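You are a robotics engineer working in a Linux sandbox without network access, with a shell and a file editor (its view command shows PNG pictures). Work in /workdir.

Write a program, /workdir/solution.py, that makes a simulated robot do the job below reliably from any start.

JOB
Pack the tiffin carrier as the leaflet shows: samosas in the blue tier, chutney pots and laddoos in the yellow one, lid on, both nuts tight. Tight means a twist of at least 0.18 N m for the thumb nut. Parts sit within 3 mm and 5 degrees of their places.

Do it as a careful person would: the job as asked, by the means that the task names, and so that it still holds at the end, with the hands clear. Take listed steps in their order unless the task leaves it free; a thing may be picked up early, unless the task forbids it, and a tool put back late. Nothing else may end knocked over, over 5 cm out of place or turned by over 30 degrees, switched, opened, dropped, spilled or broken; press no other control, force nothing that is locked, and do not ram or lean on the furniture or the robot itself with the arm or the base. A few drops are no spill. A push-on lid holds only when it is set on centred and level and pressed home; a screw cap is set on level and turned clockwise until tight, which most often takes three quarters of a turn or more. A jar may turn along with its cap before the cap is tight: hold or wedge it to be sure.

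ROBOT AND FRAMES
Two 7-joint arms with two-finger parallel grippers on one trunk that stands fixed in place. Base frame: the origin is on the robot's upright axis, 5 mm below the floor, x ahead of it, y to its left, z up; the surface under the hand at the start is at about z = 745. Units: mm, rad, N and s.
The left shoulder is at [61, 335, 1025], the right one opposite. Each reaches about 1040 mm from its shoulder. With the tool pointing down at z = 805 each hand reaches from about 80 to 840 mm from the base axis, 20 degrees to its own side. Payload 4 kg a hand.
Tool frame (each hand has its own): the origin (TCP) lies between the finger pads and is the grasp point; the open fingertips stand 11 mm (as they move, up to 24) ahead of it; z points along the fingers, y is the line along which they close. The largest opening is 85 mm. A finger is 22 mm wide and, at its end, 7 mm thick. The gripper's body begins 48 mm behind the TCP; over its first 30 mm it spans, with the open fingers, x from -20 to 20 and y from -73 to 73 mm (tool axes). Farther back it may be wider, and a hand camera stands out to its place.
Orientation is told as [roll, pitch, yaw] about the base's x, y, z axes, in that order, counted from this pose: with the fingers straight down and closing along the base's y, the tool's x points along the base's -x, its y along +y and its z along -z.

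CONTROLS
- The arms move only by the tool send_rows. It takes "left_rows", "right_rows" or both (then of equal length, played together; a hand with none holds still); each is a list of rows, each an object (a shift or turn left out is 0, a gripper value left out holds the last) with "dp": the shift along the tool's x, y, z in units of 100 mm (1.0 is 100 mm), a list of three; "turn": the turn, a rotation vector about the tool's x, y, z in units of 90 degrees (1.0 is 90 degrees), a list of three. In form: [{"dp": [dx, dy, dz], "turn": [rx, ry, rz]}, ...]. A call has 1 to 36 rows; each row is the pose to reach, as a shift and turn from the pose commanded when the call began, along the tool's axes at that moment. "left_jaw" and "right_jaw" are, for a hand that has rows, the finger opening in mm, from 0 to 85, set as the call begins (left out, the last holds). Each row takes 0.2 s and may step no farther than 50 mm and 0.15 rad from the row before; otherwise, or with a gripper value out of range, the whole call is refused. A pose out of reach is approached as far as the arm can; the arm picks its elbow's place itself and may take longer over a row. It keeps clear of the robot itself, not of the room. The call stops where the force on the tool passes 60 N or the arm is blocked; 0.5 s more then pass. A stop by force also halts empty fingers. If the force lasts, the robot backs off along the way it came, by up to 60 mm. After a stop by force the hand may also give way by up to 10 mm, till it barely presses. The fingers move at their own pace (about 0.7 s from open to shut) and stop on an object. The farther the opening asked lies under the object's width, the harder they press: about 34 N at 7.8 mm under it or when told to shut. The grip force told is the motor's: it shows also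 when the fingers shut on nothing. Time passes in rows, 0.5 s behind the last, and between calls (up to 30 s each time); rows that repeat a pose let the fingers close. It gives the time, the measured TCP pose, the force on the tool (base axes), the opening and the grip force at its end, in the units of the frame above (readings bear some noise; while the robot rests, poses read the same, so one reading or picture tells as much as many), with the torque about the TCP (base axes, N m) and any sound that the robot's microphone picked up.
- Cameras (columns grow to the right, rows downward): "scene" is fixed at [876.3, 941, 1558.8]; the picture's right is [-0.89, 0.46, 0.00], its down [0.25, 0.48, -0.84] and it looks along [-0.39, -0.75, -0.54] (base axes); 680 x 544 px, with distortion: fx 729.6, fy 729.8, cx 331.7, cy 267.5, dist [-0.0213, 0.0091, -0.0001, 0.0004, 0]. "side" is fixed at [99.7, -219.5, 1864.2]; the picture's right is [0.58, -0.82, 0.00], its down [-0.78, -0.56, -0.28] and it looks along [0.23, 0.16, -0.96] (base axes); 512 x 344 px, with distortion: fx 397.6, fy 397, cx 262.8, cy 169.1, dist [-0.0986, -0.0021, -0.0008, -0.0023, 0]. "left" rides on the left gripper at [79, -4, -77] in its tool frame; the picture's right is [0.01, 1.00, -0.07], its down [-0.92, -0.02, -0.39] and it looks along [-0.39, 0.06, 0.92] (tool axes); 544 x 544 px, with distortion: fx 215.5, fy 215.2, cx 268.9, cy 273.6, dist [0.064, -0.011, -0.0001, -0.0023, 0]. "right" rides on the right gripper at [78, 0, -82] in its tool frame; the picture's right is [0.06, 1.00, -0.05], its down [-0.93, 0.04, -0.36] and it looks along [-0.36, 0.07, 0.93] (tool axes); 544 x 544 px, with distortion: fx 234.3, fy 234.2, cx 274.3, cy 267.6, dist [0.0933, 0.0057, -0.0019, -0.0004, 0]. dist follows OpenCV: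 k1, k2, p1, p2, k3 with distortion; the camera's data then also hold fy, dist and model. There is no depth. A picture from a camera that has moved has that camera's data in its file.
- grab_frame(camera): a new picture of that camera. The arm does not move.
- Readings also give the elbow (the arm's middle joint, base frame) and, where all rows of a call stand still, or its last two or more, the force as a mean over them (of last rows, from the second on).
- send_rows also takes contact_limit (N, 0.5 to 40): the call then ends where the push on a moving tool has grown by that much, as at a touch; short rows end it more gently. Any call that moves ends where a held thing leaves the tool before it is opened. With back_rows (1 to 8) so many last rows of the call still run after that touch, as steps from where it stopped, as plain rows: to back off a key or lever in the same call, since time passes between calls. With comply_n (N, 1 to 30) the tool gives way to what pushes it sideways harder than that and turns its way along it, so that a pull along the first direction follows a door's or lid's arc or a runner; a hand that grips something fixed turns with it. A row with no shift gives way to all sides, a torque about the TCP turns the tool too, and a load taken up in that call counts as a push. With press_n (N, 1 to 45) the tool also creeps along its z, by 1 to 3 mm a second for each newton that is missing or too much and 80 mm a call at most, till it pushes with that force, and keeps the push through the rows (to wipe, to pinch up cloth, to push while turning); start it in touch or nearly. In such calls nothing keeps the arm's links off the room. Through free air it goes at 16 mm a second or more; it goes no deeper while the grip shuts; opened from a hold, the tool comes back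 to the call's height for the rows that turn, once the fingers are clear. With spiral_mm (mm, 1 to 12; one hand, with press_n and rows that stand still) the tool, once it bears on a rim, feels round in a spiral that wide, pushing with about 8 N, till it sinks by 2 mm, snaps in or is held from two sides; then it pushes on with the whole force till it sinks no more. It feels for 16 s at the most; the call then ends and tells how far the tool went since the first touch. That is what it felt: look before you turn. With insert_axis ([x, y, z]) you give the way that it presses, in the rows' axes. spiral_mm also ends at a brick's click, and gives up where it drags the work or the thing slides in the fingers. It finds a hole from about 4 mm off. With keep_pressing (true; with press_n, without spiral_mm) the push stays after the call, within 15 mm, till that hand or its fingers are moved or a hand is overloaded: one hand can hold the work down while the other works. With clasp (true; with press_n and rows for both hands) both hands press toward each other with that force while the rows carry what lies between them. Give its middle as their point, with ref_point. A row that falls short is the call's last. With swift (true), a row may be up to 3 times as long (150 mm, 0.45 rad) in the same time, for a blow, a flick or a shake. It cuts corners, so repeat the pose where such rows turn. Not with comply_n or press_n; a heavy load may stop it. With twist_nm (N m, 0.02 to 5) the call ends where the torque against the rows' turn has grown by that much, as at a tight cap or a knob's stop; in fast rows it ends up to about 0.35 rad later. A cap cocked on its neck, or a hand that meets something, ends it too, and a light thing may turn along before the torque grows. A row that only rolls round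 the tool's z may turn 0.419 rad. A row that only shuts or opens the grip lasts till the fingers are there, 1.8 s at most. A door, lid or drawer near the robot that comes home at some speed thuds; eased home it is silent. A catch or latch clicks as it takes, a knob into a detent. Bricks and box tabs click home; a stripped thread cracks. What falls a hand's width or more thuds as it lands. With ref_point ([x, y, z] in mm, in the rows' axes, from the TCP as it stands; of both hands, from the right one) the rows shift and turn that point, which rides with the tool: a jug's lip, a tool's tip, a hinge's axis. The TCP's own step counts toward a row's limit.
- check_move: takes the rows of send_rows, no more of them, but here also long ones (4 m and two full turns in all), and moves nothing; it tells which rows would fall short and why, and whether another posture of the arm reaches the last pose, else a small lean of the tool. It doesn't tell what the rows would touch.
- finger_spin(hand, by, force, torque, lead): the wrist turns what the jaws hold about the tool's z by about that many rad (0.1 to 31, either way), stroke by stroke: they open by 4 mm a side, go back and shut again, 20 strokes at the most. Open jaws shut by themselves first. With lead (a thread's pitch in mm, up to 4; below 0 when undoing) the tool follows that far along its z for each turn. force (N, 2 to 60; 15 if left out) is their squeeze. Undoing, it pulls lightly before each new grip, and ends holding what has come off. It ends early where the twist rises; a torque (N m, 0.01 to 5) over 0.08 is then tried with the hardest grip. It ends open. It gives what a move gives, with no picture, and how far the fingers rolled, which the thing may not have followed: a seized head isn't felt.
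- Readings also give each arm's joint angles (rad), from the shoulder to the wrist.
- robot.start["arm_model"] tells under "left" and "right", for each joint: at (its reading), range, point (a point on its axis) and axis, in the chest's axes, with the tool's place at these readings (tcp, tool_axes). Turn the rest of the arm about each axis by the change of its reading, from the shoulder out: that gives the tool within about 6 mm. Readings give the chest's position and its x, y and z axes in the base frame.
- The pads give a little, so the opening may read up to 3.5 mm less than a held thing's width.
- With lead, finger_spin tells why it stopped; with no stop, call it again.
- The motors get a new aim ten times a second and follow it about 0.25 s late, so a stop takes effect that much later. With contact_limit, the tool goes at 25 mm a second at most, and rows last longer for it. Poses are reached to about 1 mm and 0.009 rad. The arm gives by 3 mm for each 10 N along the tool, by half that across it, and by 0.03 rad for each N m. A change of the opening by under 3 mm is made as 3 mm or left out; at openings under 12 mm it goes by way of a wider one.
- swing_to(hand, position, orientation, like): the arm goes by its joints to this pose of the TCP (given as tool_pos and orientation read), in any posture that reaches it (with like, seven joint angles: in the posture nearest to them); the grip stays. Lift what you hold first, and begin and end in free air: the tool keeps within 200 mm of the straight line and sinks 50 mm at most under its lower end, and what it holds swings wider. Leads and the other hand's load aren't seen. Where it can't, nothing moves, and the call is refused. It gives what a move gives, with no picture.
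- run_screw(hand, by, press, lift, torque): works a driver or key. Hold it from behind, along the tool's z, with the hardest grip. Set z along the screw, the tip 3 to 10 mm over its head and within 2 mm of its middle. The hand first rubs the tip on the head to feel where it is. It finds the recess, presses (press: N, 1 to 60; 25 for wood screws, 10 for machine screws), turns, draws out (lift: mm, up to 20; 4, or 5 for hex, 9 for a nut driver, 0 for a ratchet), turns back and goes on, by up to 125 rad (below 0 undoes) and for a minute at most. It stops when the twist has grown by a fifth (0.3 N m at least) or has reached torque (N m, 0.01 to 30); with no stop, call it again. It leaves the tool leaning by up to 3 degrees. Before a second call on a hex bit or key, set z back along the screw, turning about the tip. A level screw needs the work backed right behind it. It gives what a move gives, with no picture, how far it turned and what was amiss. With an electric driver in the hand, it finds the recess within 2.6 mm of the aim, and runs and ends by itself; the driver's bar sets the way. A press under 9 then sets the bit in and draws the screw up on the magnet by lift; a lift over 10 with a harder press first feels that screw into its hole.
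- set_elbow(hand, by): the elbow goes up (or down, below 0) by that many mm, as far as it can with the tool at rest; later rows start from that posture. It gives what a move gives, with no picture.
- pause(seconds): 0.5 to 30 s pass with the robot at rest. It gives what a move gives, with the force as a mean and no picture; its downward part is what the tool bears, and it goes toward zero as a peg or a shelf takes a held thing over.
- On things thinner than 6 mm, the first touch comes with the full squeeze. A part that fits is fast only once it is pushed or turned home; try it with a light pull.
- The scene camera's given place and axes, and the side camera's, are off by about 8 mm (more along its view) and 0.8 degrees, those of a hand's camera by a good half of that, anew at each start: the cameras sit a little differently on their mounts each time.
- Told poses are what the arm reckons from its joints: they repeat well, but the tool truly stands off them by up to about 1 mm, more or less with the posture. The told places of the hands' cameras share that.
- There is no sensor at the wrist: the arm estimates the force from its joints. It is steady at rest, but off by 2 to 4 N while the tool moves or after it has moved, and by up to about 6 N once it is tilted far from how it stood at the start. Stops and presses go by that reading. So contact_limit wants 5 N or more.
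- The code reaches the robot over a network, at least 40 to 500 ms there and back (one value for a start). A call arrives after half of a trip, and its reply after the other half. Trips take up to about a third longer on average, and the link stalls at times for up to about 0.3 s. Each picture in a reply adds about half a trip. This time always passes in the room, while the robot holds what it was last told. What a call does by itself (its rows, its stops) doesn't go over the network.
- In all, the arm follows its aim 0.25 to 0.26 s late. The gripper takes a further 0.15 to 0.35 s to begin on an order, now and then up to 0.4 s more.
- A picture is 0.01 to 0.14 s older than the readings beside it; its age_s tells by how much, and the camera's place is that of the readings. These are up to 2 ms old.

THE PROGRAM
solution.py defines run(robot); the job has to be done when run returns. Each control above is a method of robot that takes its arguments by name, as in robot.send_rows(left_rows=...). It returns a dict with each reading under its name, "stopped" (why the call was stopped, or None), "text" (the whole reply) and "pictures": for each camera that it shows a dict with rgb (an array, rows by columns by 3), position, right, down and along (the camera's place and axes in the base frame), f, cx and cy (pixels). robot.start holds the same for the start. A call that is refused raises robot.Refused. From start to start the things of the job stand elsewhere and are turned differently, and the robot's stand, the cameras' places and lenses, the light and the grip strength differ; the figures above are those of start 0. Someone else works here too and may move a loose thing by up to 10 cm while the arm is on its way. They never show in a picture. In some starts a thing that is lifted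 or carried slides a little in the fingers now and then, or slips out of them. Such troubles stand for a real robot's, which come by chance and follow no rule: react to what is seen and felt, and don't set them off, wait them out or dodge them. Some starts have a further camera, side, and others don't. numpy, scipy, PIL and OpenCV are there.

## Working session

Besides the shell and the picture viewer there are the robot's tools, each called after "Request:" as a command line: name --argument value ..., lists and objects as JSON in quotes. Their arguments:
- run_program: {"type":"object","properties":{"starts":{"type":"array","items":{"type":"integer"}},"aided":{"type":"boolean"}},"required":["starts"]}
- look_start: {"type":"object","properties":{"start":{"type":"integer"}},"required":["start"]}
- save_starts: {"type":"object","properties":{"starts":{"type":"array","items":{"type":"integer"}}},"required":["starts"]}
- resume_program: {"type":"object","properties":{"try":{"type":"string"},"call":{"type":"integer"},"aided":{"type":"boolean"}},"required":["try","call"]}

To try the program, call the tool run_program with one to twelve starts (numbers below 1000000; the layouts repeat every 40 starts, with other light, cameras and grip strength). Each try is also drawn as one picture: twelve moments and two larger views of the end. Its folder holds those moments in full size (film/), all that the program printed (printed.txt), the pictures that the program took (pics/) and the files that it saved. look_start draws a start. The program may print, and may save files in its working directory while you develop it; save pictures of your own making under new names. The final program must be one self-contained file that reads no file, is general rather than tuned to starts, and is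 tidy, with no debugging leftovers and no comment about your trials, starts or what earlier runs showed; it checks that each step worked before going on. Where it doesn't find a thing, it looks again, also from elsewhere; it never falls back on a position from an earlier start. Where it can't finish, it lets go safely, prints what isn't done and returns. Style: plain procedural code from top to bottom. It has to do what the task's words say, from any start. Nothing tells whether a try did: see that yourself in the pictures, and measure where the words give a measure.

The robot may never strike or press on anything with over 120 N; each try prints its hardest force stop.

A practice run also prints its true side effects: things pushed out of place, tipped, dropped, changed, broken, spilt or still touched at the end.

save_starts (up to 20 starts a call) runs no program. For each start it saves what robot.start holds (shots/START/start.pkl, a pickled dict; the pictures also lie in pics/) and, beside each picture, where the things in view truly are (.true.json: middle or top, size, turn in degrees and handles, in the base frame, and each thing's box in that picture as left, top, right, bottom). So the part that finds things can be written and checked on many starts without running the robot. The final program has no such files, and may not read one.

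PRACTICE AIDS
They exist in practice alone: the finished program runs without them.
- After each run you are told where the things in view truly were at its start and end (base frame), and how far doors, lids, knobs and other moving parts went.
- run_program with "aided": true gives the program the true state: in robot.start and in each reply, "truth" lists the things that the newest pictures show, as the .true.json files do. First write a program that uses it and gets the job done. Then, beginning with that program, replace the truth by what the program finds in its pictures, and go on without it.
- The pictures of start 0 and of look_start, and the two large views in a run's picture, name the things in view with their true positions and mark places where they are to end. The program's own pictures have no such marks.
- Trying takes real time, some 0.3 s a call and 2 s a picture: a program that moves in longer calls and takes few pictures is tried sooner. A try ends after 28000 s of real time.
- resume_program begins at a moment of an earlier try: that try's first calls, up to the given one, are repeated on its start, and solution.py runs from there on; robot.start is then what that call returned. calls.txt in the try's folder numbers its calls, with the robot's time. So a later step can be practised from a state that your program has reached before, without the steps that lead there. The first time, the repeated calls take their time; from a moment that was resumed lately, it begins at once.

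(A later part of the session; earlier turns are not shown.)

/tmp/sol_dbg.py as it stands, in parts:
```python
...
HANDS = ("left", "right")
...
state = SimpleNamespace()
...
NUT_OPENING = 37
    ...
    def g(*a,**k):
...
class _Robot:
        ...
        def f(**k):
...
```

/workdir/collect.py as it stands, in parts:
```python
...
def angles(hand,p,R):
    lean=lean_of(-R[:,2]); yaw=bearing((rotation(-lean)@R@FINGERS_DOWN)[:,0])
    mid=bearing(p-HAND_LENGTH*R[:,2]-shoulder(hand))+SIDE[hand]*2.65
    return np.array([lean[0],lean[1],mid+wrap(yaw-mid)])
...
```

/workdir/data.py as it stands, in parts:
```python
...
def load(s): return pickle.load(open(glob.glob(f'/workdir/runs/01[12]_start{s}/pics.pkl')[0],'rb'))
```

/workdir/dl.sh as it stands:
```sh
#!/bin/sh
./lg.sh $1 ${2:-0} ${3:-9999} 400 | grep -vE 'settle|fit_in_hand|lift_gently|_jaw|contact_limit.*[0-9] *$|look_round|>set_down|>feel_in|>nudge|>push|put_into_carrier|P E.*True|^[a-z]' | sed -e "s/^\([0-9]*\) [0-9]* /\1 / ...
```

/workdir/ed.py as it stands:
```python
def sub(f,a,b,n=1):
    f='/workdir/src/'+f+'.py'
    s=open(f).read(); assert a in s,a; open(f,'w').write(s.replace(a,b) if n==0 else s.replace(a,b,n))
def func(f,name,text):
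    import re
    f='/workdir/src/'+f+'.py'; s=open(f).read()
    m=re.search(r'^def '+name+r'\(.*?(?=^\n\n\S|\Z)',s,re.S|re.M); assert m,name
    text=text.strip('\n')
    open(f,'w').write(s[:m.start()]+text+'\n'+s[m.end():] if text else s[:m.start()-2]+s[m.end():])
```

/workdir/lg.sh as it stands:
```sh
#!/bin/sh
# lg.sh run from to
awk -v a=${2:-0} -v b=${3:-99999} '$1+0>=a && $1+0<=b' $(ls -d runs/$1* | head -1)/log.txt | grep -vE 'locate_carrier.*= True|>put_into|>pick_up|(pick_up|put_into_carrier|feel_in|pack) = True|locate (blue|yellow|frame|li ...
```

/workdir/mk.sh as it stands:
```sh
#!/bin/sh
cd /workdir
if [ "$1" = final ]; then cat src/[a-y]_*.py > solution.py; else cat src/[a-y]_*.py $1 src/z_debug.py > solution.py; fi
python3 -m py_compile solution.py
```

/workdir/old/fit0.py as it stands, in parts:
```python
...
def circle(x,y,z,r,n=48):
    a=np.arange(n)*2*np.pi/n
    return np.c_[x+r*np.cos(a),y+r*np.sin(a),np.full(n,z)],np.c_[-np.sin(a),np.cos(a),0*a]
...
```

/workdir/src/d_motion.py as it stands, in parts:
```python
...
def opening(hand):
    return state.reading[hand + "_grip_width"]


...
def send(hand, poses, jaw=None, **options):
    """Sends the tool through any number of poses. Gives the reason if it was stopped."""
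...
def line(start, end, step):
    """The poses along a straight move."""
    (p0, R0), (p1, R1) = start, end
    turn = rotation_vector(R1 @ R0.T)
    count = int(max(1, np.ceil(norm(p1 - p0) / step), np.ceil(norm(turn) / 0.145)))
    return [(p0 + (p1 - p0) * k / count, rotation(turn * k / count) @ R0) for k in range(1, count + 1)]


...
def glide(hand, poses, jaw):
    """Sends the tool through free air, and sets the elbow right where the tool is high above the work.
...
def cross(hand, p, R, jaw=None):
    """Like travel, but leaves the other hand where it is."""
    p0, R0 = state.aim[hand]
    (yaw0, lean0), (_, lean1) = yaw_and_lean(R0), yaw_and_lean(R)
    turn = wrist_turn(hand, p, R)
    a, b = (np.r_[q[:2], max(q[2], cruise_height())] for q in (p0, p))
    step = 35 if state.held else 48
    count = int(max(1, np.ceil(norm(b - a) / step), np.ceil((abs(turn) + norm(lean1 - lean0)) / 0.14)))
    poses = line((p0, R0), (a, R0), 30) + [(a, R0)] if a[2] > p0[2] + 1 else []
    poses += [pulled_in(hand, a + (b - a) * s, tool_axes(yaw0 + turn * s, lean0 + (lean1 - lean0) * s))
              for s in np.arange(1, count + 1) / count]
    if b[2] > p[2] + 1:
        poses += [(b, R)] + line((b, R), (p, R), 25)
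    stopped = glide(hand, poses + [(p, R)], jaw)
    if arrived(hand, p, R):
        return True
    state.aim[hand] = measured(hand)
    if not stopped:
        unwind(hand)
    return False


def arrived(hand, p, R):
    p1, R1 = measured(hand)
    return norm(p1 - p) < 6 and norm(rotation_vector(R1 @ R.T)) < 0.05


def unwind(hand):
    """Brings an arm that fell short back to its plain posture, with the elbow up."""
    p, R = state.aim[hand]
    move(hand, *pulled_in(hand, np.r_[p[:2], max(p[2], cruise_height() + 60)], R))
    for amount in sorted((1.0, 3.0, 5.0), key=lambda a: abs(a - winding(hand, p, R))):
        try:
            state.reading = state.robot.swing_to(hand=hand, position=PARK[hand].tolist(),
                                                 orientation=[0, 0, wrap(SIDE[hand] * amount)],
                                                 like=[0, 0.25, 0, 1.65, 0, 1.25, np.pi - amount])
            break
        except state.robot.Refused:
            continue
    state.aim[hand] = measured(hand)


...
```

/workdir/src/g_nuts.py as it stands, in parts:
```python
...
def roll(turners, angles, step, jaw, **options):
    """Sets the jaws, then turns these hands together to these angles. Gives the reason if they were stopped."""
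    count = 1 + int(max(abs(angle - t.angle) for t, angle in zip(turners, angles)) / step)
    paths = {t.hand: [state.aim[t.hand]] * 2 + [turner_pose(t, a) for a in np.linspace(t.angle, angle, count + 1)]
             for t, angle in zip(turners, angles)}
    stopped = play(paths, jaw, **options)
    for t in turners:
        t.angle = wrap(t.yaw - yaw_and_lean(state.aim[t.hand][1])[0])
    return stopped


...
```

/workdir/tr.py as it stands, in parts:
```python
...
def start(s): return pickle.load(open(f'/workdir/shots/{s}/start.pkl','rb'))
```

```bash
cd /workdir && cat > solution.py <<'E'
def run(robot):
    def s(r): print([(q['name'][:3],q['yaw']) for q in r.get('truth',[]) if 'nut' in q['name']], len(r.get('truth',[])), list(r.get('pictures',{})))
    s(robot.start)
    s(robot.grab_frame(camera='left'))
    s(robot.send_rows(left_rows=[{"turn":[0,0,-0.05*k]} for k in range(1,9)]))
    s(robot.pause(seconds=0.5))
    s(robot.grab_frame(camera='left'))
E
```

```text
(no output)
```

Request:
resume_program --try "052_start50" --call 843 --aided true

```text
start 50: the program ran to its end; ended at 1290 s after 4 calls; force stops 0; side effects: tiffin nut is still touched; tiffin nut is still touched; picture: runs/060_start50/film.png
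truly, at the start (base frame, mm): tiffin frame middle [729.0, -94.0, 808.0], turned -97.0 degrees; blue tier middle [583.0, -344.0, 773.0], turned 15.0 degrees; yellow tier middle [830.0, -414.0, 773.0], turned 163.0 degrees; samosa middle [640.0, 76.0, 763.0], turned 164.0 degrees; samosa middle [593.0, -16.0, 763.0], turned -159.0 degrees; samosa middle [804.0, -295.0, 763.0], turned -153.0 degrees; samosa middle [566.0, -189.0, 763.0], turned 91.0 degrees; chutney pot middle [688.0, 307.0, 765.0], turned 60.0 degrees; laddoo middle [699.0, 162.0, 769.0], turned 64.0 degrees; chutney pot middle [638.0, 194.0, 769.0], turned -136.0 degrees; laddoo middle [644.0, 140.0, 769.0], turned -113.0 degrees; tiffin lid middle [814.0, 153.0, 773.0], turned -137.0 degrees; thumb nut middle [567.0, 192.0, 760.0], turned -173.0 degrees; thumb nut middle [755.0, -211.0, 760.0], turned 11.0 degrees; grey pastry board middle [695.0, -83.0, 748.0], turned -96.0 degrees
truly, at the end (base frame, mm): tiffin frame middle [590.0, -25.0, 808.0], turned -63.0 degrees; blue tier middle [589.0, -24.0, 781.0], turned 117.0 degrees; yellow tier middle [590.0, -24.0, 822.0], turned -63.0 degrees; samosa middle [541.0, -4.0, 775.0], turned 70.0 degrees; samosa middle [575.0, -71.0, 775.0], turned 162.0 degrees; samosa middle [603.0, 25.0, 775.0], turned -17.0 degrees; samosa middle [626.0, -41.0, 775.0], turned 132.0 degrees; chutney pot middle [634.0, -37.0, 822.0], turned -82.0 degrees; laddoo middle [610.0, 26.0, 822.0], turned -47.0 degrees; chutney pot middle [547.0, -9.0, 822.0], turned 102.0 degrees; laddoo middle [578.0, -62.0, 822.0], turned -85.0 degrees; tiffin lid middle [590.0, -24.0, 863.0], turned 117.0 degrees; thumb nut middle [549.0, 55.0, 857.0], turned -73.0 degrees; thumb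 nut middle [630.0, -105.0, 856.0], turned 54.0 degrees; grey pastry board middle [695.0, -83.0, 748.0], turned -96.0 degrees; tiffin carrier leaflet middle [1072.0, -71.0, 888.0], turned -84.0 degrees
[('thu', -109.0), ('thu', 55.0)] 16 []
[('thu', -109.0), ('thu', 55.0)] 16 ['left']
[('thu', -73.0), ('thu', 54.0)] 16 []
[('thu', -73.0), ('thu', 54.0)] 16 []
[('thu', -73.0), ('thu', 54.0)] 16 ['left']
```

```bash
cd /workdir && cat > x/cyc.py <<'E'


_H=[]; _pt=pull_tight; _roll=roll; _tag=['first']
def roll(turners, angles, step, jaw, **k):
    r=_roll(turners, angles, step, jaw, **k)
    _H.append((_N['calls'],state.reading['clock'],_tag[0],''.join(t.hand[0] for t in turners),step,jaw,bool(r),[t.angle for t in turners],state.reading.get('truth'),
               {h:(state.reading[h+'_wrist_force'],state.reading[h+'_torque'],state.reading[h+'_tool_pos'],opening(h)) for h in HANDS}))
    return r
def pull_tight(turners):
    r=_pt(turners); t0=state.reading['clock']; g=np.random.default_rng(int(t0))
    while r and state.reading['clock']<max(2200,t0+300):
        _tag[0]='undo'; n=g.integers(1,4,2)
        for i in range(3):
            ts=[t for t,m in zip(turners,n) if m>i]
            if ts: roll(ts,[t.stroke for t in ts],0.38,NUT_OPENING); roll(ts,[0.0]*len(ts),0.22,0)
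        _tag[0]='redo'; r=_pt(turners)
    pickle.dump((state.scale,_H),open('out.pkl','wb'))
    return r
E
./mk.sh x/cyc.py
```

```text
(no output)
```

Request:
run_program --starts '[25,50,65,60,89,62,125,120]' --aided true

```text
start 25: the program ran to its end; ended at 2322 s after 1189 calls; force stops 0; side effects: none; picture: runs/061_start25/film.png
truly, at the start (base frame, mm): tiffin frame middle [483.0, -191.0, 813.0], turned -100.0 degrees; blue tier middle [320.0, -543.0, 779.0], turned 158.0 degrees; yellow tier middle [576.0, 19.0, 779.0], turned -171.0 degrees; samosa middle [431.0, -21.0, 769.0], turned 147.0 degrees; samosa middle [335.0, -95.0, 769.0], turned 171.0 degrees; samosa middle [596.0, -280.0, 769.0], turned -22.0 degrees; samosa middle [357.0, -240.0, 769.0], turned -5.0 degrees; chutney pot middle [453.0, 88.0, 774.0], turned 64.0 degrees; laddoo middle [386.0, 177.0, 774.0], turned 87.0 degrees; chutney pot middle [348.0, -15.0, 774.0], turned 79.0 degrees; laddoo middle [329.0, 184.0, 774.0], turned 16.0 degrees; tiffin lid middle [540.0, -432.0, 778.0], turned 8.0 degrees; thumb nut middle [309.0, 43.0, 765.0], turned 34.0 degrees; thumb nut middle [328.0, -332.0, 765.0], turned -117.0 degrees; grey pastry board middle [447.0, -197.0, 754.0], turned -95.0 degrees; tiffin carrier leaflet middle [836.0, -185.0, 880.0], turned -92.0 degrees
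truly, at the end (base frame, mm): tiffin frame middle [461.0, -165.0, 813.0], turned -99.0 degrees; blue tier middle [460.0, -164.0, 787.0], turned -99.0 degrees; yellow tier middle [461.0, -165.0, 828.0], turned -98.0 degrees; samosa middle [428.0, -192.0, 781.0], turned -114.0 degrees; samosa middle [428.0, -134.0, 781.0], turned 156.0 degrees; samosa middle [500.0, -132.0, 781.0], turned -52.0 degrees; samosa middle [489.0, -204.0, 781.0], turned -141.0 degrees; chutney pot middle [433.0, -128.0, 827.0], turned 18.0 degrees; laddoo middle [490.0, -131.0, 827.0], turned 112.0 degrees; chutney pot middle [488.0, -201.0, 828.0], turned 48.0 degrees; tiffin lid middle [460.0, -165.0, 869.0], turned 82.0 degrees; thumb nut middle [474.0, -76.0, 862.0], turned -177.0 degrees; thumb nut middle [447.0, -253.0, 863.0], turned 102.0 degrees; grey pastry board middle [447.0, -197.0, 754.0], turned -95.0 degrees; red tray middle [675.0, 609.0, 760.0], turned -109.0 degrees
The tiffin carrier is packed and both nuts are tight.
cpu 28 (-560.8, 865) (372.1, 15) {'elbow!': 5, 'set_down': 1, 'settle': 16}

start 50: the program ran to its end; ended at 2312 s after 1350 calls; force stops 0; side effects: none; picture: runs/061_start50/film.png
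truly, at the start (base frame, mm): tiffin frame middle [729.0, -94.0, 808.0], turned -97.0 degrees; blue tier middle [583.0, -344.0, 773.0], turned 15.0 degrees; yellow tier middle [830.0, -414.0, 773.0], turned 163.0 degrees; samosa middle [640.0, 76.0, 763.0], turned 164.0 degrees; samosa middle [593.0, -16.0, 763.0], turned -159.0 degrees; samosa middle [804.0, -295.0, 763.0], turned -153.0 degrees; samosa middle [566.0, -189.0, 763.0], turned 91.0 degrees; chutney pot middle [688.0, 307.0, 765.0], turned 60.0 degrees; laddoo middle [699.0, 162.0, 769.0], turned 64.0 degrees; chutney pot middle [638.0, 194.0, 769.0], turned -136.0 degrees; laddoo middle [644.0, 140.0, 769.0], turned -113.0 degrees; tiffin lid middle [814.0, 153.0, 773.0], turned -137.0 degrees; thumb nut middle [567.0, 192.0, 760.0], turned -173.0 degrees; thumb nut middle [755.0, -211.0, 760.0], turned 11.0 degrees; grey pastry board middle [695.0, -83.0, 748.0], turned -96.0 degrees
truly, at the end (base frame, mm): tiffin frame middle [589.0, -22.0, 808.0], turned -91.0 degrees; blue tier middle [590.0, -22.0, 781.0], turned 89.0 degrees; yellow tier middle [589.0, -22.0, 822.0], turned -91.0 degrees; samosa middle [565.0, -56.0, 775.0], turned -110.0 degrees; samosa middle [613.0, -58.0, 775.0], turned 104.0 degrees; samosa middle [556.0, 17.0, 775.0], turned 43.0 degrees; samosa middle [615.0, 10.0, 775.0], turned 73.0 degrees; chutney pot middle [621.0, -55.0, 822.0], turned -82.0 degrees; laddoo middle [630.0, 13.0, 822.0], turned 107.0 degrees; chutney pot middle [558.0, 11.0, 822.0], turned -106.0 degrees; laddoo middle [551.0, -44.0, 822.0], turned -107.0 degrees; tiffin lid middle [590.0, -23.0, 863.0], turned -91.0 degrees; thumb nut middle [591.0, 67.0, 856.0], turned -114.0 degrees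; thumb nut middle [588.0, -112.0, 856.0], turned -85.0 degrees
The tiffin carrier is packed and both nuts are tight.
cpu 33 (-481.9, 467) (459.9, 1) {'elbow!': 2, 'set_down': 6, 'settle': 15, 'search': 1, 'unwind': 1}

start 65: the program ran to its end; ended at 2289 s after 1177 calls; force stops 0; side effects: none; picture: runs/061_start65/film.png
truly, at the start (base frame, mm): tiffin frame middle [483.0, -191.0, 813.0], turned -100.0 degrees; blue tier middle [320.0, -543.0, 779.0], turned 158.0 degrees; yellow tier middle [576.0, 19.0, 779.0], turned -171.0 degrees; samosa middle [431.0, -21.0, 769.0], turned 147.0 degrees; samosa middle [335.0, -95.0, 769.0], turned 171.0 degrees; samosa middle [596.0, -280.0, 769.0], turned -22.0 degrees; samosa middle [357.0, -240.0, 769.0], turned -5.0 degrees; chutney pot middle [453.0, 88.0, 774.0], turned 64.0 degrees; laddoo middle [386.0, 177.0, 774.0], turned 87.0 degrees; chutney pot middle [348.0, -15.0, 774.0], turned 79.0 degrees; laddoo middle [329.0, 184.0, 774.0], turned 16.0 degrees; tiffin lid middle [540.0, -432.0, 778.0], turned 8.0 degrees; thumb nut middle [309.0, 43.0, 765.0], turned 34.0 degrees; thumb nut middle [328.0, -332.0, 765.0], turned -117.0 degrees; grey pastry board middle [447.0, -197.0, 754.0], turned -95.0 degrees
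truly, at the end (base frame, mm): tiffin frame middle [459.0, -163.0, 813.0], turned -100.0 degrees; blue tier middle [459.0, -163.0, 787.0], turned -99.0 degrees; yellow tier middle [458.0, -164.0, 828.0], turned -99.0 degrees; samosa middle [430.0, -192.0, 781.0], turned -116.0 degrees; samosa middle [430.0, -134.0, 781.0], turned 156.0 degrees; samosa middle [499.0, -134.0, 781.0], turned -56.0 degrees; samosa middle [488.0, -206.0, 781.0], turned -147.0 degrees; chutney pot middle [431.0, -127.0, 828.0], turned 67.0 degrees; laddoo middle [494.0, -136.0, 827.0], turned 105.0 degrees; chutney pot middle [485.0, -201.0, 827.0], turned 61.0 degrees; laddoo middle [423.0, -190.0, 827.0], turned 10.0 degrees; tiffin lid middle [458.0, -163.0, 869.0], turned 81.0 degrees; thumb nut middle [474.0, -75.0, 862.0], turned -49.0 degrees; thumb nut middle [444.0, -252.0, 862.0], turned -58.0 degrees; grey pastry board middle [447.0, -197.0, 754.0], turned -95.0 degrees; red tray middle [675.0, 609.0, 760.0], turned -109.0 degrees
The tiffin carrier is packed and both nuts are tight.
cpu 32 (-561.0, 750) (402.9, 14) {'elbow!': 3, 'set_down': 1, 'search': 1, 'settle': 15}

start 60: the program ran to its end; ended at 2251 s after 1254 calls; force stops 0; side effects: none; picture: runs/061_start60/film.png
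truly, at the start (base frame, mm): tiffin frame middle [542.0, -63.0, 795.0], turned -76.0 degrees; blue tier middle [375.0, -332.0, 761.0], turned -134.0 degrees; yellow tier middle [574.0, 158.0, 761.0], turned -133.0 degrees; samosa middle [421.0, 85.0, 751.0], turned -64.0 degrees; samosa middle [333.0, 3.0, 751.0], turned -120.0 degrees; samosa middle [535.0, -211.0, 751.0], turned 99.0 degrees; samosa middle [372.0, -185.0, 751.0], turned 111.0 degrees; chutney pot middle [356.0, 306.0, 753.0], turned 79.0 degrees; laddoo middle [314.0, 89.0, 756.0], turned 27.0 degrees; chutney pot middle [423.0, 183.0, 757.0], turned -101.0 degrees; laddoo middle [443.0, 239.0, 756.0], turned -109.0 degrees; tiffin lid middle [593.0, -386.0, 760.0], turned 90.0 degrees; thumb nut middle [628.0, 76.0, 748.0], turned -105.0 degrees; thumb nut middle [623.0, -194.0, 748.0], turned -151.0 degrees; grey pastry board middle [478.0, -80.0, 737.0], turned -90.0 degrees
truly, at the end (base frame, mm): tiffin frame middle [541.0, -62.0, 795.0], turned -77.0 degrees; blue tier middle [540.0, -61.0, 769.0], turned -77.0 degrees; yellow tier middle [541.0, -62.0, 809.0], turned 103.0 degrees; samosa middle [582.0, -88.0, 763.0], turned -123.0 degrees; samosa middle [524.0, -99.0, 763.0], turned -91.0 degrees; samosa middle [556.0, -23.0, 763.0], turned 87.0 degrees; samosa middle [498.0, -35.0, 763.0], turned 60.0 degrees; chutney pot middle [579.0, -85.0, 809.0], turned 49.0 degrees; laddoo middle [519.0, -99.0, 809.0], turned 24.0 degrees; chutney pot middle [503.0, -39.0, 809.0], turned -29.0 degrees; laddoo middle [564.0, -24.0, 808.0], turned 58.0 degrees; tiffin lid middle [541.0, -62.0, 849.0], turned 103.0 degrees; thumb nut middle [521.0, 24.0, 842.0], turned -16.0 degrees; thumb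 nut middle [561.0, -148.0, 843.0], turned -72.0 degrees; grey pastry board middle [478.0, -80.0, 737.0], turned -90.0 degrees
The tiffin carrier is packed and both nuts are tight.
cpu 28 (-460.8, 1240) (442.0, 11) {'elbow!': 5, 'settle': 23, 'pick_up!': 2, 'set_down': 1, 'locate!': 2, 'look_round': 1}

start 89: the program ran to its end; ended at 2238 s after 1198 calls; force stops 0; side effects: none; picture: runs/061_start89/film.png
truly, at the start (base frame, mm): tiffin frame middle [421.0, -118.0, 797.0], turned -106.0 degrees; blue tier middle [289.0, -413.0, 765.0], turned -79.0 degrees; yellow tier middle [556.0, -421.0, 765.0], turned 82.0 degrees; samosa middle [299.0, -45.0, 755.0], turned 19.0 degrees; samosa middle [551.0, -3.0, 755.0], turned 131.0 degrees; samosa middle [236.0, -133.0, 755.0], turned 95.0 degrees; samosa middle [266.0, -224.0, 755.0], turned -159.0 degrees; chutney pot middle [296.0, 86.0, 761.0], turned -101.0 degrees; laddoo middle [341.0, 249.0, 760.0], turned -145.0 degrees; chutney pot middle [261.0, 13.0, 761.0], turned 139.0 degrees; laddoo middle [268.0, 282.0, 760.0], turned -69.0 degrees; tiffin lid middle [489.0, 203.0, 764.0], turned 90.0 degrees; thumb nut middle [551.0, -251.0, 752.0], turned 45.0 degrees; thumb nut middle [370.0, -237.0, 752.0], turned 83.0 degrees; grey pastry board middle [390.0, -105.0, 741.0], turned -88.0 degrees; tiffin carrier leaflet middle [750.0, -91.0, 877.0], turned -87.0 degrees
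truly, at the end (base frame, mm): tiffin frame middle [421.0, -117.0, 797.0], turned -106.0 degrees; blue tier middle [421.0, -116.0, 772.0], turned -106.0 degrees; yellow tier middle [421.0, -117.0, 811.0], turned 74.0 degrees; samosa middle [443.0, -146.0, 766.0], turned -29.0 degrees; samosa middle [399.0, -83.0, 766.0], turned 150.0 degrees; chutney pot middle [442.0, -154.0, 810.0], turned -110.0 degrees; laddoo middle [394.0, -142.0, 810.0], turned 179.0 degrees; chutney pot middle [401.0, -80.0, 810.0], turned 156.0 degrees; laddoo middle [471.0, -104.0, 810.0], turned -96.0 degrees; tiffin lid middle [421.0, -117.0, 849.0], turned 74.0 degrees; thumb nut middle [397.0, -198.0, 843.0], turned 104.0 degrees; thumb nut middle [444.0, -36.0, 842.0], turned -18.0 degrees; grey pastry board middle [391.0, -105.0, 741.0], turned -88.0 degrees; tiffin carrier leaflet middle [750.0, -91.0, 877.0], turned -87.0 degrees
The tiffin carrier is packed and both nuts are tight.
cpu 28 (-514.0, 857) (434.1, 508) {'elbow!': 4, 'settle': 16, 'set_down': 2, 'locate!': 1}

start 62: the program ran to its end; ended at 2311 s after 1178 calls; force stops 0; side effects: none; picture: runs/061_start62/film.png
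truly, at the start (base frame, mm): tiffin frame middle [500.0, -67.0, 801.0], turned -89.0 degrees; blue tier middle [585.0, 223.0, 768.0], turned 167.0 degrees; yellow tier middle [526.0, -368.0, 768.0], turned -105.0 degrees; samosa middle [360.0, 63.0, 758.0], turned 62.0 degrees; samosa middle [362.0, -12.0, 758.0], turned -132.0 degrees; samosa middle [329.0, -119.0, 758.0], turned 148.0 degrees; samosa middle [333.0, -168.0, 758.0], turned -19.0 degrees; chutney pot middle [457.0, 286.0, 763.0], turned 132.0 degrees; laddoo middle [572.0, 62.0, 763.0], turned -18.0 degrees; chutney pot middle [428.0, 166.0, 763.0], turned 161.0 degrees; laddoo middle [349.0, 130.0, 763.0], turned 16.0 degrees; tiffin lid middle [357.0, -326.0, 767.0], turned 18.0 degrees; thumb nut middle [469.0, 110.0, 755.0], turned -169.0 degrees; thumb nut middle [621.0, -137.0, 755.0], turned -46.0 degrees; grey pastry board middle [459.0, -84.0, 744.0], turned -93.0 degrees; tiffin carrier leaflet middle [823.0, -146.0, 874.0], turned -92.0 degrees
truly, at the end (base frame, mm): tiffin frame middle [498.0, -66.0, 801.0], turned -88.0 degrees; blue tier middle [498.0, -65.0, 775.0], turned 92.0 degrees; yellow tier middle [499.0, -65.0, 815.0], turned -88.0 degrees; samosa middle [464.0, -33.0, 769.0], turned 46.0 degrees; samosa middle [518.0, -34.0, 769.0], turned 163.0 degrees; samosa middle [466.0, -99.0, 769.0], turned 135.0 degrees; samosa middle [520.0, -89.0, 769.0], turned 20.0 degrees; chutney pot middle [530.0, -95.0, 815.0], turned 59.0 degrees; laddoo middle [447.0, -86.0, 814.0], turned -15.0 degrees; chutney pot middle [466.0, -35.0, 815.0], turned 128.0 degrees; laddoo middle [517.0, -34.0, 814.0], turned 49.0 degrees; tiffin lid middle [498.0, -66.0, 855.0], turned 92.0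 degrees; thumb nut middle [501.0, -152.0, 848.0], turned 67.0 degrees; thumb nut middle [496.0, 21.0, 848.0], turned -131.0 degrees; grey pastry board middle [460.0, -84.0, 744.0], turned -93.0 degrees
The tiffin carrier is packed and both nuts are tight.
cpu 27 (-461.1, 726) (440.9, 11) {'elbow!': 3, 'settle': 16, 'unwind': 1}

start 125: the program ran to its end; ended at 2250 s after 1234 calls; force stops 0; side effects: none; picture: runs/061_start125/film.png
truly, at the start (base frame, mm): tiffin frame middle [591.0, -16.0, 803.0], turned 170.0 degrees; blue tier middle [380.0, -284.0, 769.0], turned 122.0 degrees; yellow tier middle [569.0, -322.0, 769.0], turned 35.0 degrees; samosa middle [334.0, 91.0, 759.0], turned 107.0 degrees; samosa middle [401.0, 27.0, 759.0], turned -177.0 degrees; samosa middle [412.0, -86.0, 759.0], turned 35.0 degrees; samosa middle [364.0, -146.0, 759.0], turned -59.0 degrees; chutney pot middle [321.0, 164.0, 764.0], turned 17.0 degrees; laddoo middle [403.0, 367.0, 756.0], turned -150.0 degrees; chutney pot middle [353.0, 247.0, 764.0], turned -11.0 degrees; laddoo middle [304.0, 350.0, 756.0], turned 34.0 degrees; tiffin lid middle [529.0, 146.0, 768.0], turned -107.0 degrees; thumb nut middle [597.0, -175.0, 756.0], turned 30.0 degrees; thumb nut middle [526.0, -199.0, 756.0], turned 44.0 degrees; grey pastry board middle [454.0, -39.0, 744.0], turned -89.0 degrees; tiffin carrier leaflet middle [793.0, -40.0, 864.0], turned -91.0 degrees
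truly, at the end (base frame, mm): tiffin frame middle [568.0, -18.0, 803.0], turned -118.0 degrees; blue tier middle [568.0, -18.0, 777.0], turned 62.0 degrees; yellow tier middle [569.0, -18.0, 818.0], turned 62.0 degrees; samosa middle [529.0, -37.0, 771.0], turned -131.0 degrees; samosa middle [549.0, 20.0, 771.0], turned 138.0 degrees; samosa middle [584.0, -56.0, 771.0], turned -42.0 degrees; samosa middle [616.0, -1.0, 771.0], turned -72.0 degrees; chutney pot middle [555.0, 26.0, 817.0], turned 33.0 degrees; laddoo middle [611.0, -3.0, 818.0], turned 151.0 degrees; chutney pot middle [583.0, -61.0, 818.0], turned -56.0 degrees; laddoo middle [528.0, -31.0, 817.0], turned -17.0 degrees; tiffin lid middle [568.0, -19.0, 859.0], turned -118.0 degrees; thumb nut middle [610.0, 61.0, 852.0], turned 173.0 degrees; thumb nut middle [526.0, -97.0, 851.0], turned -52.0 degrees; grey pastry board middle [454.0, -39.0, 744.0], turned -89.0 degrees
The tiffin carrier is packed and both nuts are tight.
cpu 29 (-479.1, 1223) (467.2, 2) {'elbow!': 3, 'set_down': 1, 'settle': 15, 'pick_up!': 2}

start 120: the program ran to its end; ended at 2236 s after 1195 calls; force stops 0; side effects: none; picture: runs/061_start120/film.png
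truly, at the start (base frame, mm): tiffin frame middle [513.0, -122.0, 806.0], turned -82.0 degrees; blue tier middle [537.0, -426.0, 772.0], turned -41.0 degrees; yellow tier middle [366.0, -422.0, 772.0], turned 84.0 degrees; samosa middle [333.0, 4.0, 763.0], turned -77.0 degrees; samosa middle [344.0, -71.0, 763.0], turned -90.0 degrees; samosa middle [323.0, 114.0, 763.0], turned -137.0 degrees; samosa middle [339.0, -248.0, 763.0], turned -57.0 degrees; chutney pot middle [416.0, 216.0, 768.0], turned 120.0 degrees; laddoo middle [334.0, 292.0, 760.0], turned -80.0 degrees; chutney pot middle [316.0, 178.0, 768.0], turned -73.0 degrees; laddoo middle [611.0, -20.0, 768.0], turned 145.0 degrees; tiffin lid middle [548.0, 97.0, 772.0], turned -47.0 degrees; thumb nut middle [411.0, -9.0, 760.0], turned 142.0 degrees; thumb nut middle [371.0, -181.0, 760.0], turned -52.0 degrees; grey pastry board middle [461.0, -151.0, 749.0], turned -89.0 degrees; tiffin carrier leaflet middle [795.0, -168.0, 889.0], turned -90.0 degrees
truly, at the end (base frame, mm): tiffin frame middle [512.0, -121.0, 806.0], turned -82.0 degrees; blue tier middle [511.0, -120.0, 780.0], turned -82.0 degrees; yellow tier middle [512.0, -122.0, 820.0], turned 98.0 degrees; samosa middle [492.0, -154.0, 774.0], turned -97.0 degrees; samosa middle [540.0, -149.0, 774.0], turned 113.0 degrees; samosa middle [471.0, -90.0, 774.0], turned 53.0 degrees; chutney pot middle [478.0, -96.0, 819.0], turned 84.0 degrees; laddoo middle [536.0, -88.0, 819.0], turned -106.0 degrees; chutney pot middle [547.0, -148.0, 820.0], turned -134.0 degrees; laddoo middle [487.0, -155.0, 819.0], turned 128.0 degrees; tiffin lid middle [512.0, -121.0, 859.0], turned -82.0 degrees; thumb nut middle [523.0, -206.0, 854.0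], turned -133.0 degrees; thumb nut middle [500.0, -36.0, 851.0], turned 148.0 degrees; grey pastry board middle [461.0, -151.0, 749.0], turned -89.0 degrees; tiffin carrier leaflet middle [795.0, -168.0, 889.0], turned -90.0 degrees
The tiffin carrier is packed and both nuts are tight.
cpu 28 (-501.1, 771) (437.9, 11) {'elbow!': 2, 'settle': 16}
```

```bash
cd /workdir; cat > cy.py <<'E'
import pickle,sys,numpy as np,glob
np.set_printoptions(precision=1,suppress=True,linewidth=200)
def rel(tr):
    g=lambda n:[q for q in tr if q['name']==n]; o=[]
    for n,t in (('samosa','blue tier'),('chutney pot','yellow tier'),('laddoo','yellow tier')):
        T=g(t)[0]; a=np.radians(T['yaw']); R=np.array([[np.cos(a),-np.sin(a)],[np.sin(a),np.cos(a)]])
        o+=[(np.array(q['centre'][:2])-T['centre'][:2])@R for q in g(n)]
    return np.array(o)
def desc(h):
    tr=h[8]; N=sorted([q for q in tr if q['name']=='thumb nut'],key=lambda q:-q['centre'][1])
    return '%d %s %s s%.2f j%d %s a%s n%s z%s'%(h[0],h[2],h[3],h[4],h[5],'STOP' if h[6] else '',np.array(h[7]),[(int(q['centre'][2])%100,int(q['yaw'])) for q in N],' '.join('%d-%d'%tuple(np.array(q['foot_top_z'])%100) for q in tr if q['name'] in('tiffin frame','blue tier','yellow tier','tiffin lid')))
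if __name__=='__main__':
  for d in sorted(glob.glob('runs/'+sys.argv[1]+'*')):
    s,H=pickle.load(open(d+'/out.pkl','rb')); n=1+sum(a[2]!='redo' and b[2]=='redo' for a,b in zip(H,H[1:]))
    print(d,'cycles',n,'total',np.hypot(*(rel(H[-1][8])-rel(H[0][8])).T).round())
    for a,b in zip(H,H[1:]):
        D=np.hypot(*(rel(b[8])-rel(a[8])).T)
        if D.max()>2.6: print('  ',desc(b),D.round().astype(int))
E
python3 cy.py 061
```

```text
runs/061_start120 cycles 15 total [1. 1. 2. 1. 1. 1. 1. 1.]
runs/061_start125 cycles 15 total [2. 2. 1. 1. 1. 1. 2. 1.]
runs/061_start25 cycles 12 total [ 4.  4.  1.  1.  1.  1. 10.  1.]
runs/061_start50 cycles 12 total [ 2.  1.  3.  1.  2.  2. 10. 11.]
   1248 redo lr s0.38 j37  a[0.  1.7] n[(57, 26), (56, -95)] z52-63 60-2 2-44 43-84 [1 1 1 1 0 0 0 3]
   1253 redo r s0.04 j0 STOP a[1.7] n[(57, 26), (56, -97)] z52-63 60-2 2-44 43-84 [1 0 1 1 0 1 1 3]
   1254 redo l s0.38 j37  a[0.] n[(57, 26), (56, -97)] z52-63 60-2 2-44 43-84 [1 0 0 1 1 0 2 4]
   1305 redo lr s0.22 j0 STOP a[0.4 0.4] n[(57, -27), (56, -90)] z52-63 60-2 2-43 43-84 [1 1 0 0 2 1 3 2]
   1306 redo lr s0.38 j37  a[0.  1.7] n[(57, -50), (56, -90)] z52-63 60-2 2-43 43-84 [1 1 0 1 2 1 3 3]
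   1307 redo lr s0.38 j0  a[0.  1.7] n[(57, -52), (56, -88)] z52-63 60-2 2-43 43-84 [1 1 1 1 2 1 4 2]
   1308 redo l s0.04 j0  a[0.4] n[(57, -74), (56, -87)] z52-63 60-2 2-43 43-84 [1 0 0 1 2 1 2 3]
runs/061_start60 cycles 14 total [1. 1. 1. 1. 0. 1. 1. 1.]
runs/061_start62 cycles 14 total [ 0. 12.  1. 11.  1.  1. 25. 11.]
   840 redo r s0.04 j0  a[2.1] n[(48, -138), (48, 172)] z48-54 55-95 95-35 35-74 [0 0 0 0 1 0 3 0]
   843 redo l s0.04 j0 STOP a[0.1] n[(48, -139), (48, 172)] z48-54 55-95 95-35 35-74 [0 0 0 0 0 0 3 0]
   983 redo l s0.04 j0  a[0.4] n[(48, -152), (48, -95)] z48-54 55-95 95-36 35-75 [1 2 1 1 1 2 3 4]
runs/061_start65 cycles 15 total [1. 1. 1. 2. 1. 0. 1. 1.]
runs/061_start89 cycles 9 total [ 1.  1.  1.  1.  0.  1. 13. 16.]
   966 redo lr s0.22 j0 STOP a[1.3 1.3] n[(43, 132), (43, -45)] z45-49 53-91 91-30 30-68 [1 1 0 1 2 1 9 4]
   1000 redo lr s0.38 j37  a[0.  1.7] n[(43, 146), (43, -8)] z45-49 53-92 91-30 30-68 [0 0 1 0 0 0 0 5]
```

```bash
cd /workdir && cat > /tmp/a.py <<'E'
import pickle,sys,numpy as np,glob,cv2
from cy import *
im=np.full((700,1400,3),255,np.uint8)
for k,d in enumerate(sorted(glob.glob('runs/061*'))):
    s,H=pickle.load(open(d+'/out.pkl','rb'))
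    Y=np.array([[q['yaw']-[f for f in h[8] if 'frame' in f['name']][0]['yaw'] for q in sorted([q for q in h[8] if q['name']=='thumb nut'],key=lambda q:-q['centre'][1])] for h in H])
    A=-np.degrees(np.unwrap(np.radians(Y),axis=0)); i0=max(i for i,h in enumerate(H) if h[2]=='first'); print(d,A[i0]-A[0],end='; '); A-=A[i0]
    R=np.array([rel(h[8]) for h in H])
    ox,oy=350*(k%4)+200,350*(k//4)+150; P=lambda a:(int(ox+a[0]*.4),int(oy-a[1]*.4))
    cv2.putText(im,d[9:],(ox-190,oy-130),0,0.5,(0,0,0),1); cv2.rectangle(im,(ox-200,oy-150),(ox+150,oy+200),(0,0,0))
    for i in range(1,len(H)):
        if A[i].min()>-480 and A[i-1].min()>-480: cv2.line(im,P(A[i-1]),P(A[i]),(200,200,200))
    for i in range(1,len(H)-1):
        if H[i][2]!='undo' and H[i+1][2]=='undo': cv2.circle(im,P(A[i]),3,(0,160,0),-1)
    for i in range(2,len(H)-1):
        D=np.hypot(*(R[i:i+2].mean(0)-R[i-2:i].mean(0)).T).max()
        if D>1.8: cv2.circle(im,P(A[i]),int(D*1.5),(0,0,255),1)
cv2.imwrite('v/a.png',im)
E
PYTHONPATH=. python3 /tmp/a.py
```

```text
Traceback (most recent call last):
  File "/tmp/a.py", line 1, in <module>
    import pickle,sys,numpy as np,glob,cv2
ModuleNotFoundError: No module named 'cv2'
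```

View /workdir/v/a.png

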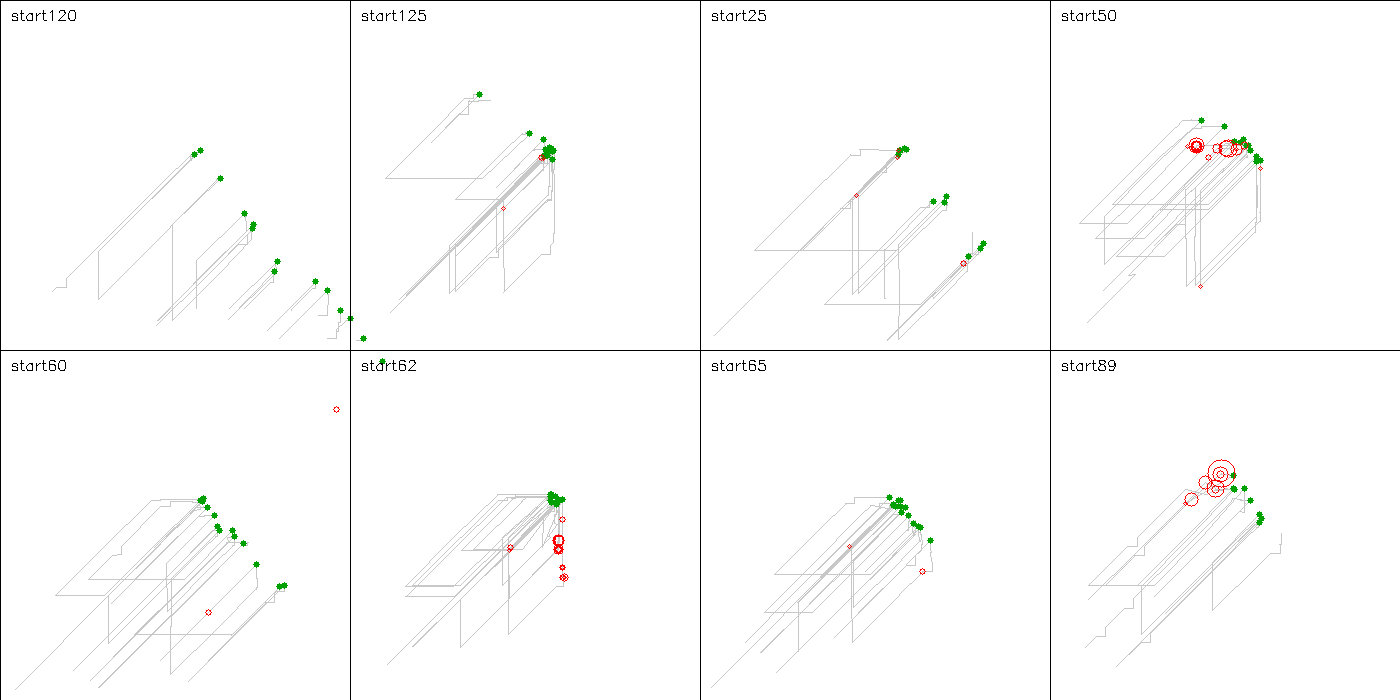

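```bash
cd /workdir && cp /tmp/a.py pl.py && python3 pl.py
```

```text
runs/061_start120 [1860. 1846.]; runs/061_start125 [2167. 2178.]; runs/061_start25 [2148. 2149.]; runs/061_start50 [2454. 2479.]; runs/061_start60 [1906. 1918.]; runs/061_start62 [1869. 1874.]; runs/061_start65 [2160. 2152.]; runs/061_start89 [2227. 2184.]; 
```

View /workdir/v/a.png

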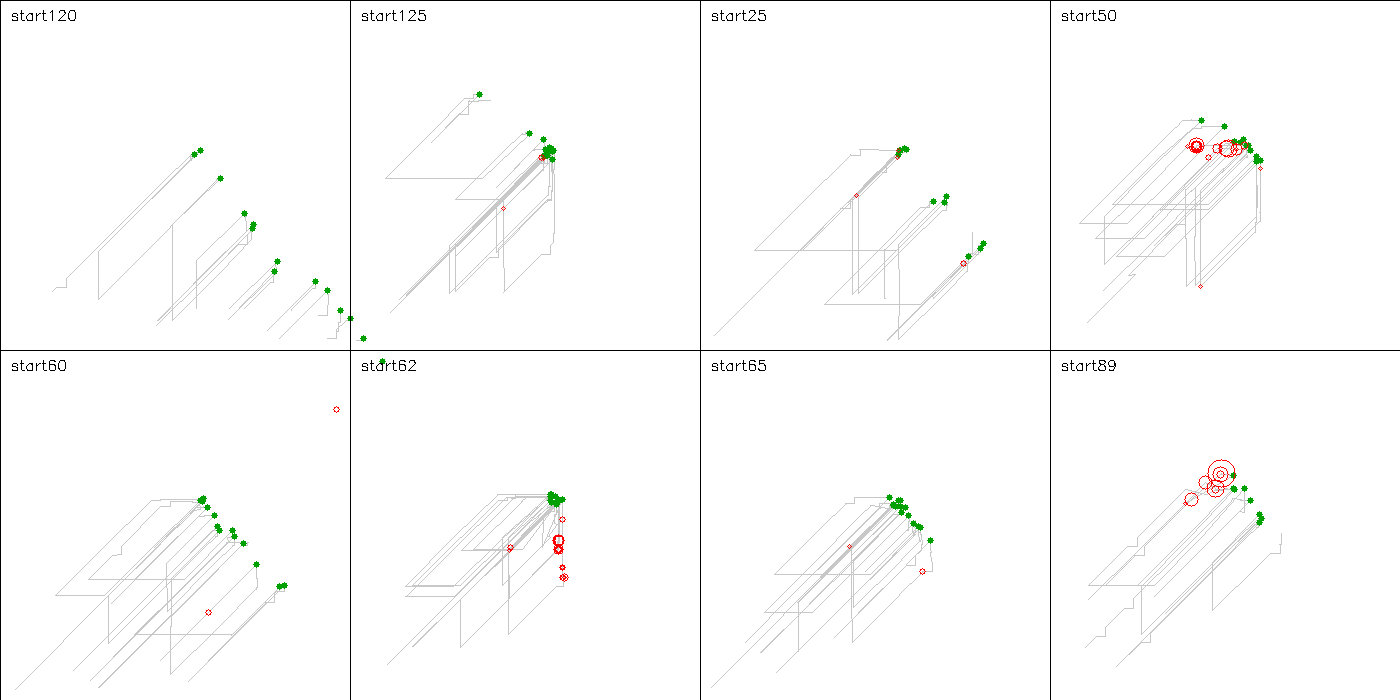

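```bash
cd /workdir && cat > an.py <<'E'
import pickle,sys,numpy as np,glob,re
from cy import *
o=[]
for d in sorted(glob.glob('runs/04[349]*')+glob.glob('runs/05[289]*')):
    try: L=open(d+'/log.txt').read()
    except Exception: continue
    if 'pull_tight' in L: o.append(round(np.degrees(sum(float(a) for a in re.findall(r'roll \[1\] \[1\] 0.22.* a(-?[\d.]+) T',L)))))
print('single deg',sorted(o))
fp=[];loss=[]; stops=[]
for d in sorted(glob.glob('runs/061*')):
    s,H=pickle.load(open(d+'/out.pkl','rb'))
    Y=np.array([[q['yaw']-[f for f in h[8] if 'frame' in f['name']][0]['yaw'] for q in sorted([q for q in h[8] if q['name']=='thumb nut'],key=lambda q:-q['centre'][1])] for h in H])
    A=-np.degrees(np.unwrap(np.radians(Y),axis=0))
    ends=[i for i in range(len(H)) if H[i][2]!='undo' and (i+1==len(H) or H[i+1][2]=='undo')]
    for i in range(1,len(H)):
        h=H[i]
        if h[2]=='undo': continue
        rem=A[min(e for e in ends if e>=i)]-A[i]
        if h[4]==0.04 and rem.min()>60: fp.append(h[6])
        if h[4]==0.22 and h[3]=='lr':
            if rem.min()>60: stops.append(h[6])
    i0=ends[0]
    if d[-2:] in('50','89','25'): print(d,' '.join('%s%s%s(%d,%d)'%(H[i][3],{.04:'t',.22:'S',.38:'o' if H[i][5] else 'c'}[H[i][4]],'!'*H[i][6],*(A[i]-A[i-1])) for i in range(max(1,i0-22),i0+1)))
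print('test fp',np.mean(fp),len(fp),'stroke fp',np.mean(stops),len(stops))
E
python3 an.py
```

```text
single deg [0, 0, 0, 0, 0, 0, 0, 0, 0, 0, 0, 0, 0, 0, 0, 0, 0, 0, 0, 0, 0, 0, 0, 0, 0, 0, 0, 0, 0, 0, 0, 0, 0, 0, 1, 1, 1, 1, 1, 1, 1, 2, 2, 2, 2, 2, 2, 2, 2, 2, 3, 4, 5, 5, 5, 6, 6, 7, 11, 38, 75, 162]
runs/061_start125 lro(0,0) lrS!(12,11) lro(0,0) lrc(0,0) lt!(20,1) rt(-1,21) lro(0,0) lrc(1,0) lt!(6,0) lro(0,0) lrc(0,0) lt!(0,0) ro(0,0) rS!(0,3) lro(0,0) lrc(1,0) rt!(-1,6) lro(1,0) lrc(0,1) rt!(-1,1) lro(1,0) lrc(0,0) rt!(0,0)
runs/061_start25 lrS(120,120) lro(0,1) lrS(120,120) lro(1,0) lrS(120,120) lro(0,0) lrS(120,120) lro(0,0) lrS(120,121) lro(0,0) lrS!(83,83) lro(0,0) lrc(0,1) lt!(18,-1) rt!(-1,2) lro(-1,0) lrc(1,1) lt!(2,0) rt!(-2,17) lro(0,0) lrc(0,0) lt!(4,0) rt!(-1,0)
runs/061_start50 lrS(120,121) lro(0,0) lrS(120,120) lro(1,0) lrS(120,120) lro(-19,-2) lrS(122,123) lro(0,0) lrS(120,119) lro(-1,0) lrS!(55,55) lro(-1,-2) lrc(1,1) lt!(2,0) rt!(-1,12) lro(0,0) lrc(0,0) lt!(0,0) rt!(1,2) lro(0,0) lrc(-1,-1) lt!(9,0) rt!(-1,5)
runs/061_start89 rt!(1,0) lo(0,0) lS!(-1,0) lro(0,0) lrc(0,0) lt!(-1,0) lro(0,-1) lrc(0,1) lt!(1,0) lro(0,0) lrc(-1,-1) lt(15,0) lo(0,0) lS!(5,0) lro(0,0) lrc(0,0) lt!(1,0) lro(0,0) lrc(0,0) lt!(2,0) lro(0,0) lrc(0,0) lt!(0,0)
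test fp 0.023255813953488372 43 stroke fp 0.1 220
```

```bash
cd /workdir && ./dl.sh 059_start28 1046 1062 175 | grep -v "^[0-9]* p[0-9]* \. "; echo; ./dl.sh 059_start26 1214 1250 175 | grep -v "^[0-9]* p[0-9]* \. "; grep -h SHORT runs/061*/log.txt | sed 's/  */ /g' | cut -c1-170
```

```text
1054 p139 ELBOW left [344.1, 369.9, 1332] [305.9, 315.0, 1366] [0.087, 0.632, -0.524] [-0 -0 -0]
1056 p139 ELBOW left [476.0, 374.9, 1071] [476.0, 373.9, 1072] [-0.072, 1.473, -2.039] [-7 7 -0]
1057 p139 SHORT left [555 92 912] [542 105 911] [-0 3 613] [-0.072, 1.473, -2.039, 1.37, -1.581, -2.047, 3.065] True 1.73
1059 p139 unwind left = None 

1214 p148 SHORT right [429 -109 931] [532 58 931] [0 0 -5] [0.883, 0.834, 0.469, 1.005, -0.351, 1.372, -1.421] True 4.61
1224 p152 locate nut[602 89 772] y-0 t180 s0.84 E[-0 -0 1 0 180 ] [3] = True 
1224 p152 plan nut[602 89 772] y-0 t180 s0.84 E[-0 -0 1 0 180 ] [8] = way(right c36 nut lean0.30 to board[552 91 757]) 
1228 p154 locate nut[602 90 772] y-0 t180 s0.76 E[-0 0 0 0 180 ] [2] = True 
1244 p157 locate nut[526 79 757] y-0 t0 s0.96 E[0 0 0 0 0 ] [2] = True 
1244 p157 set_down = True 
1244 p157 plan nut[526 79 757] y-0 t0 s0.96 E[0 0 0 0 0 ] [1] = way(right c23 nut lean0.00 to frame[543 -54 860]) 
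1246 p157 ELBOW right [439.0, -191.0, 1143] [438.8, -191.0, 1144] [0.384, 1.297, -1.723] [-24 35 0]
1247 p157 SHORT right [603 -16 931] [529 94 931] [1 1 -2056 ] [0.394, 1.339, -1.834, 0.845, -1.574, -1.92, 3.058] True 0.42
1249 p157 unwind right = None 
1338 2292 p175 SHORT right [ 450. -360. 1030.] [ 443.5 -357. 1030.5] [ 0. 0. -20.2] [-0.595, 0.267, -0.668, 1.663, 0.173, 1.271, 2.436] True 0.50
1165 2286 p133 SHORT right [ 450. -360. 1030.] [ 443.5 -358.7 1030.1] [ -1.1 -1.7 -24.2] [-0.658, 0.284, -0.754, 1.662, 0.204, 1.274, 2.405] True 0.50
```

```bash
cd /workdir && cat > e.py <<'E'
from ed import *
sub('d_motion','''    """Like travel, but leaves the other hand where it is."""
    p0, R0 = state.aim[hand]
''','''    """Like travel, but leaves the other hand where it is."""
    wrist_flipped = state.reading[hand + "_joint angles"][5] < 0
    if wrist_flipped and state.held is None:
        unwind(hand)
    p0, R0 = state.aim[hand]
''')
sub('d_motion','''    stopped = glide(hand, poses + [(p, R)], jaw)
    if arrived(hand, p, R):
''','''    stopped = glide(hand, poses + [(p, R)], jaw)
    if not stopped and not arrived(hand, p, R):
        stopped = send(hand, [(p, R)] * 3)
    if arrived(hand, p, R):
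''')
sub('d_motion','"""Brings an arm that fell short back to its plain posture, with the elbow up."""','"""Brings an arm that is wound up or flipped over back to its plain posture, with the elbow up."""')
sub('g_nuts','[state.aim[t.hand]] * 2 + ','[state.aim[t.hand]] * 4 + ')
sub('g_nuts','"""Sets the jaws, then turns these hands together to these angles. Gives the reason if they were stopped."""','"""Waits for the jaws, then turns these hands together to these angles. Gives the reason if they were stopped."""')
E
python3 e.py; rm e.py; python3 lint.py; cat > /tmp/b.py <<'E'
import pickle,glob
for f in sorted(glob.glob('/workdir/shots/*/start.pkl'),key=lambda f:int(f.split('/')[-2])):
    s=pickle.load(open(f,'rb'))
    for h in ('left','right'):
        q=s[h+'_joint angles']
        if q[5]<0 or q[1]<0 or q[3]<0: print(f.split('/')[-2],h,q,s[h+'_elbow'],s[h+'_tool_pos'])
E
python3 /tmp/b.py
```

```text
undefined run error
```

```bash
cd /workdir && ./mk.sh
```

```text
(no output)
```

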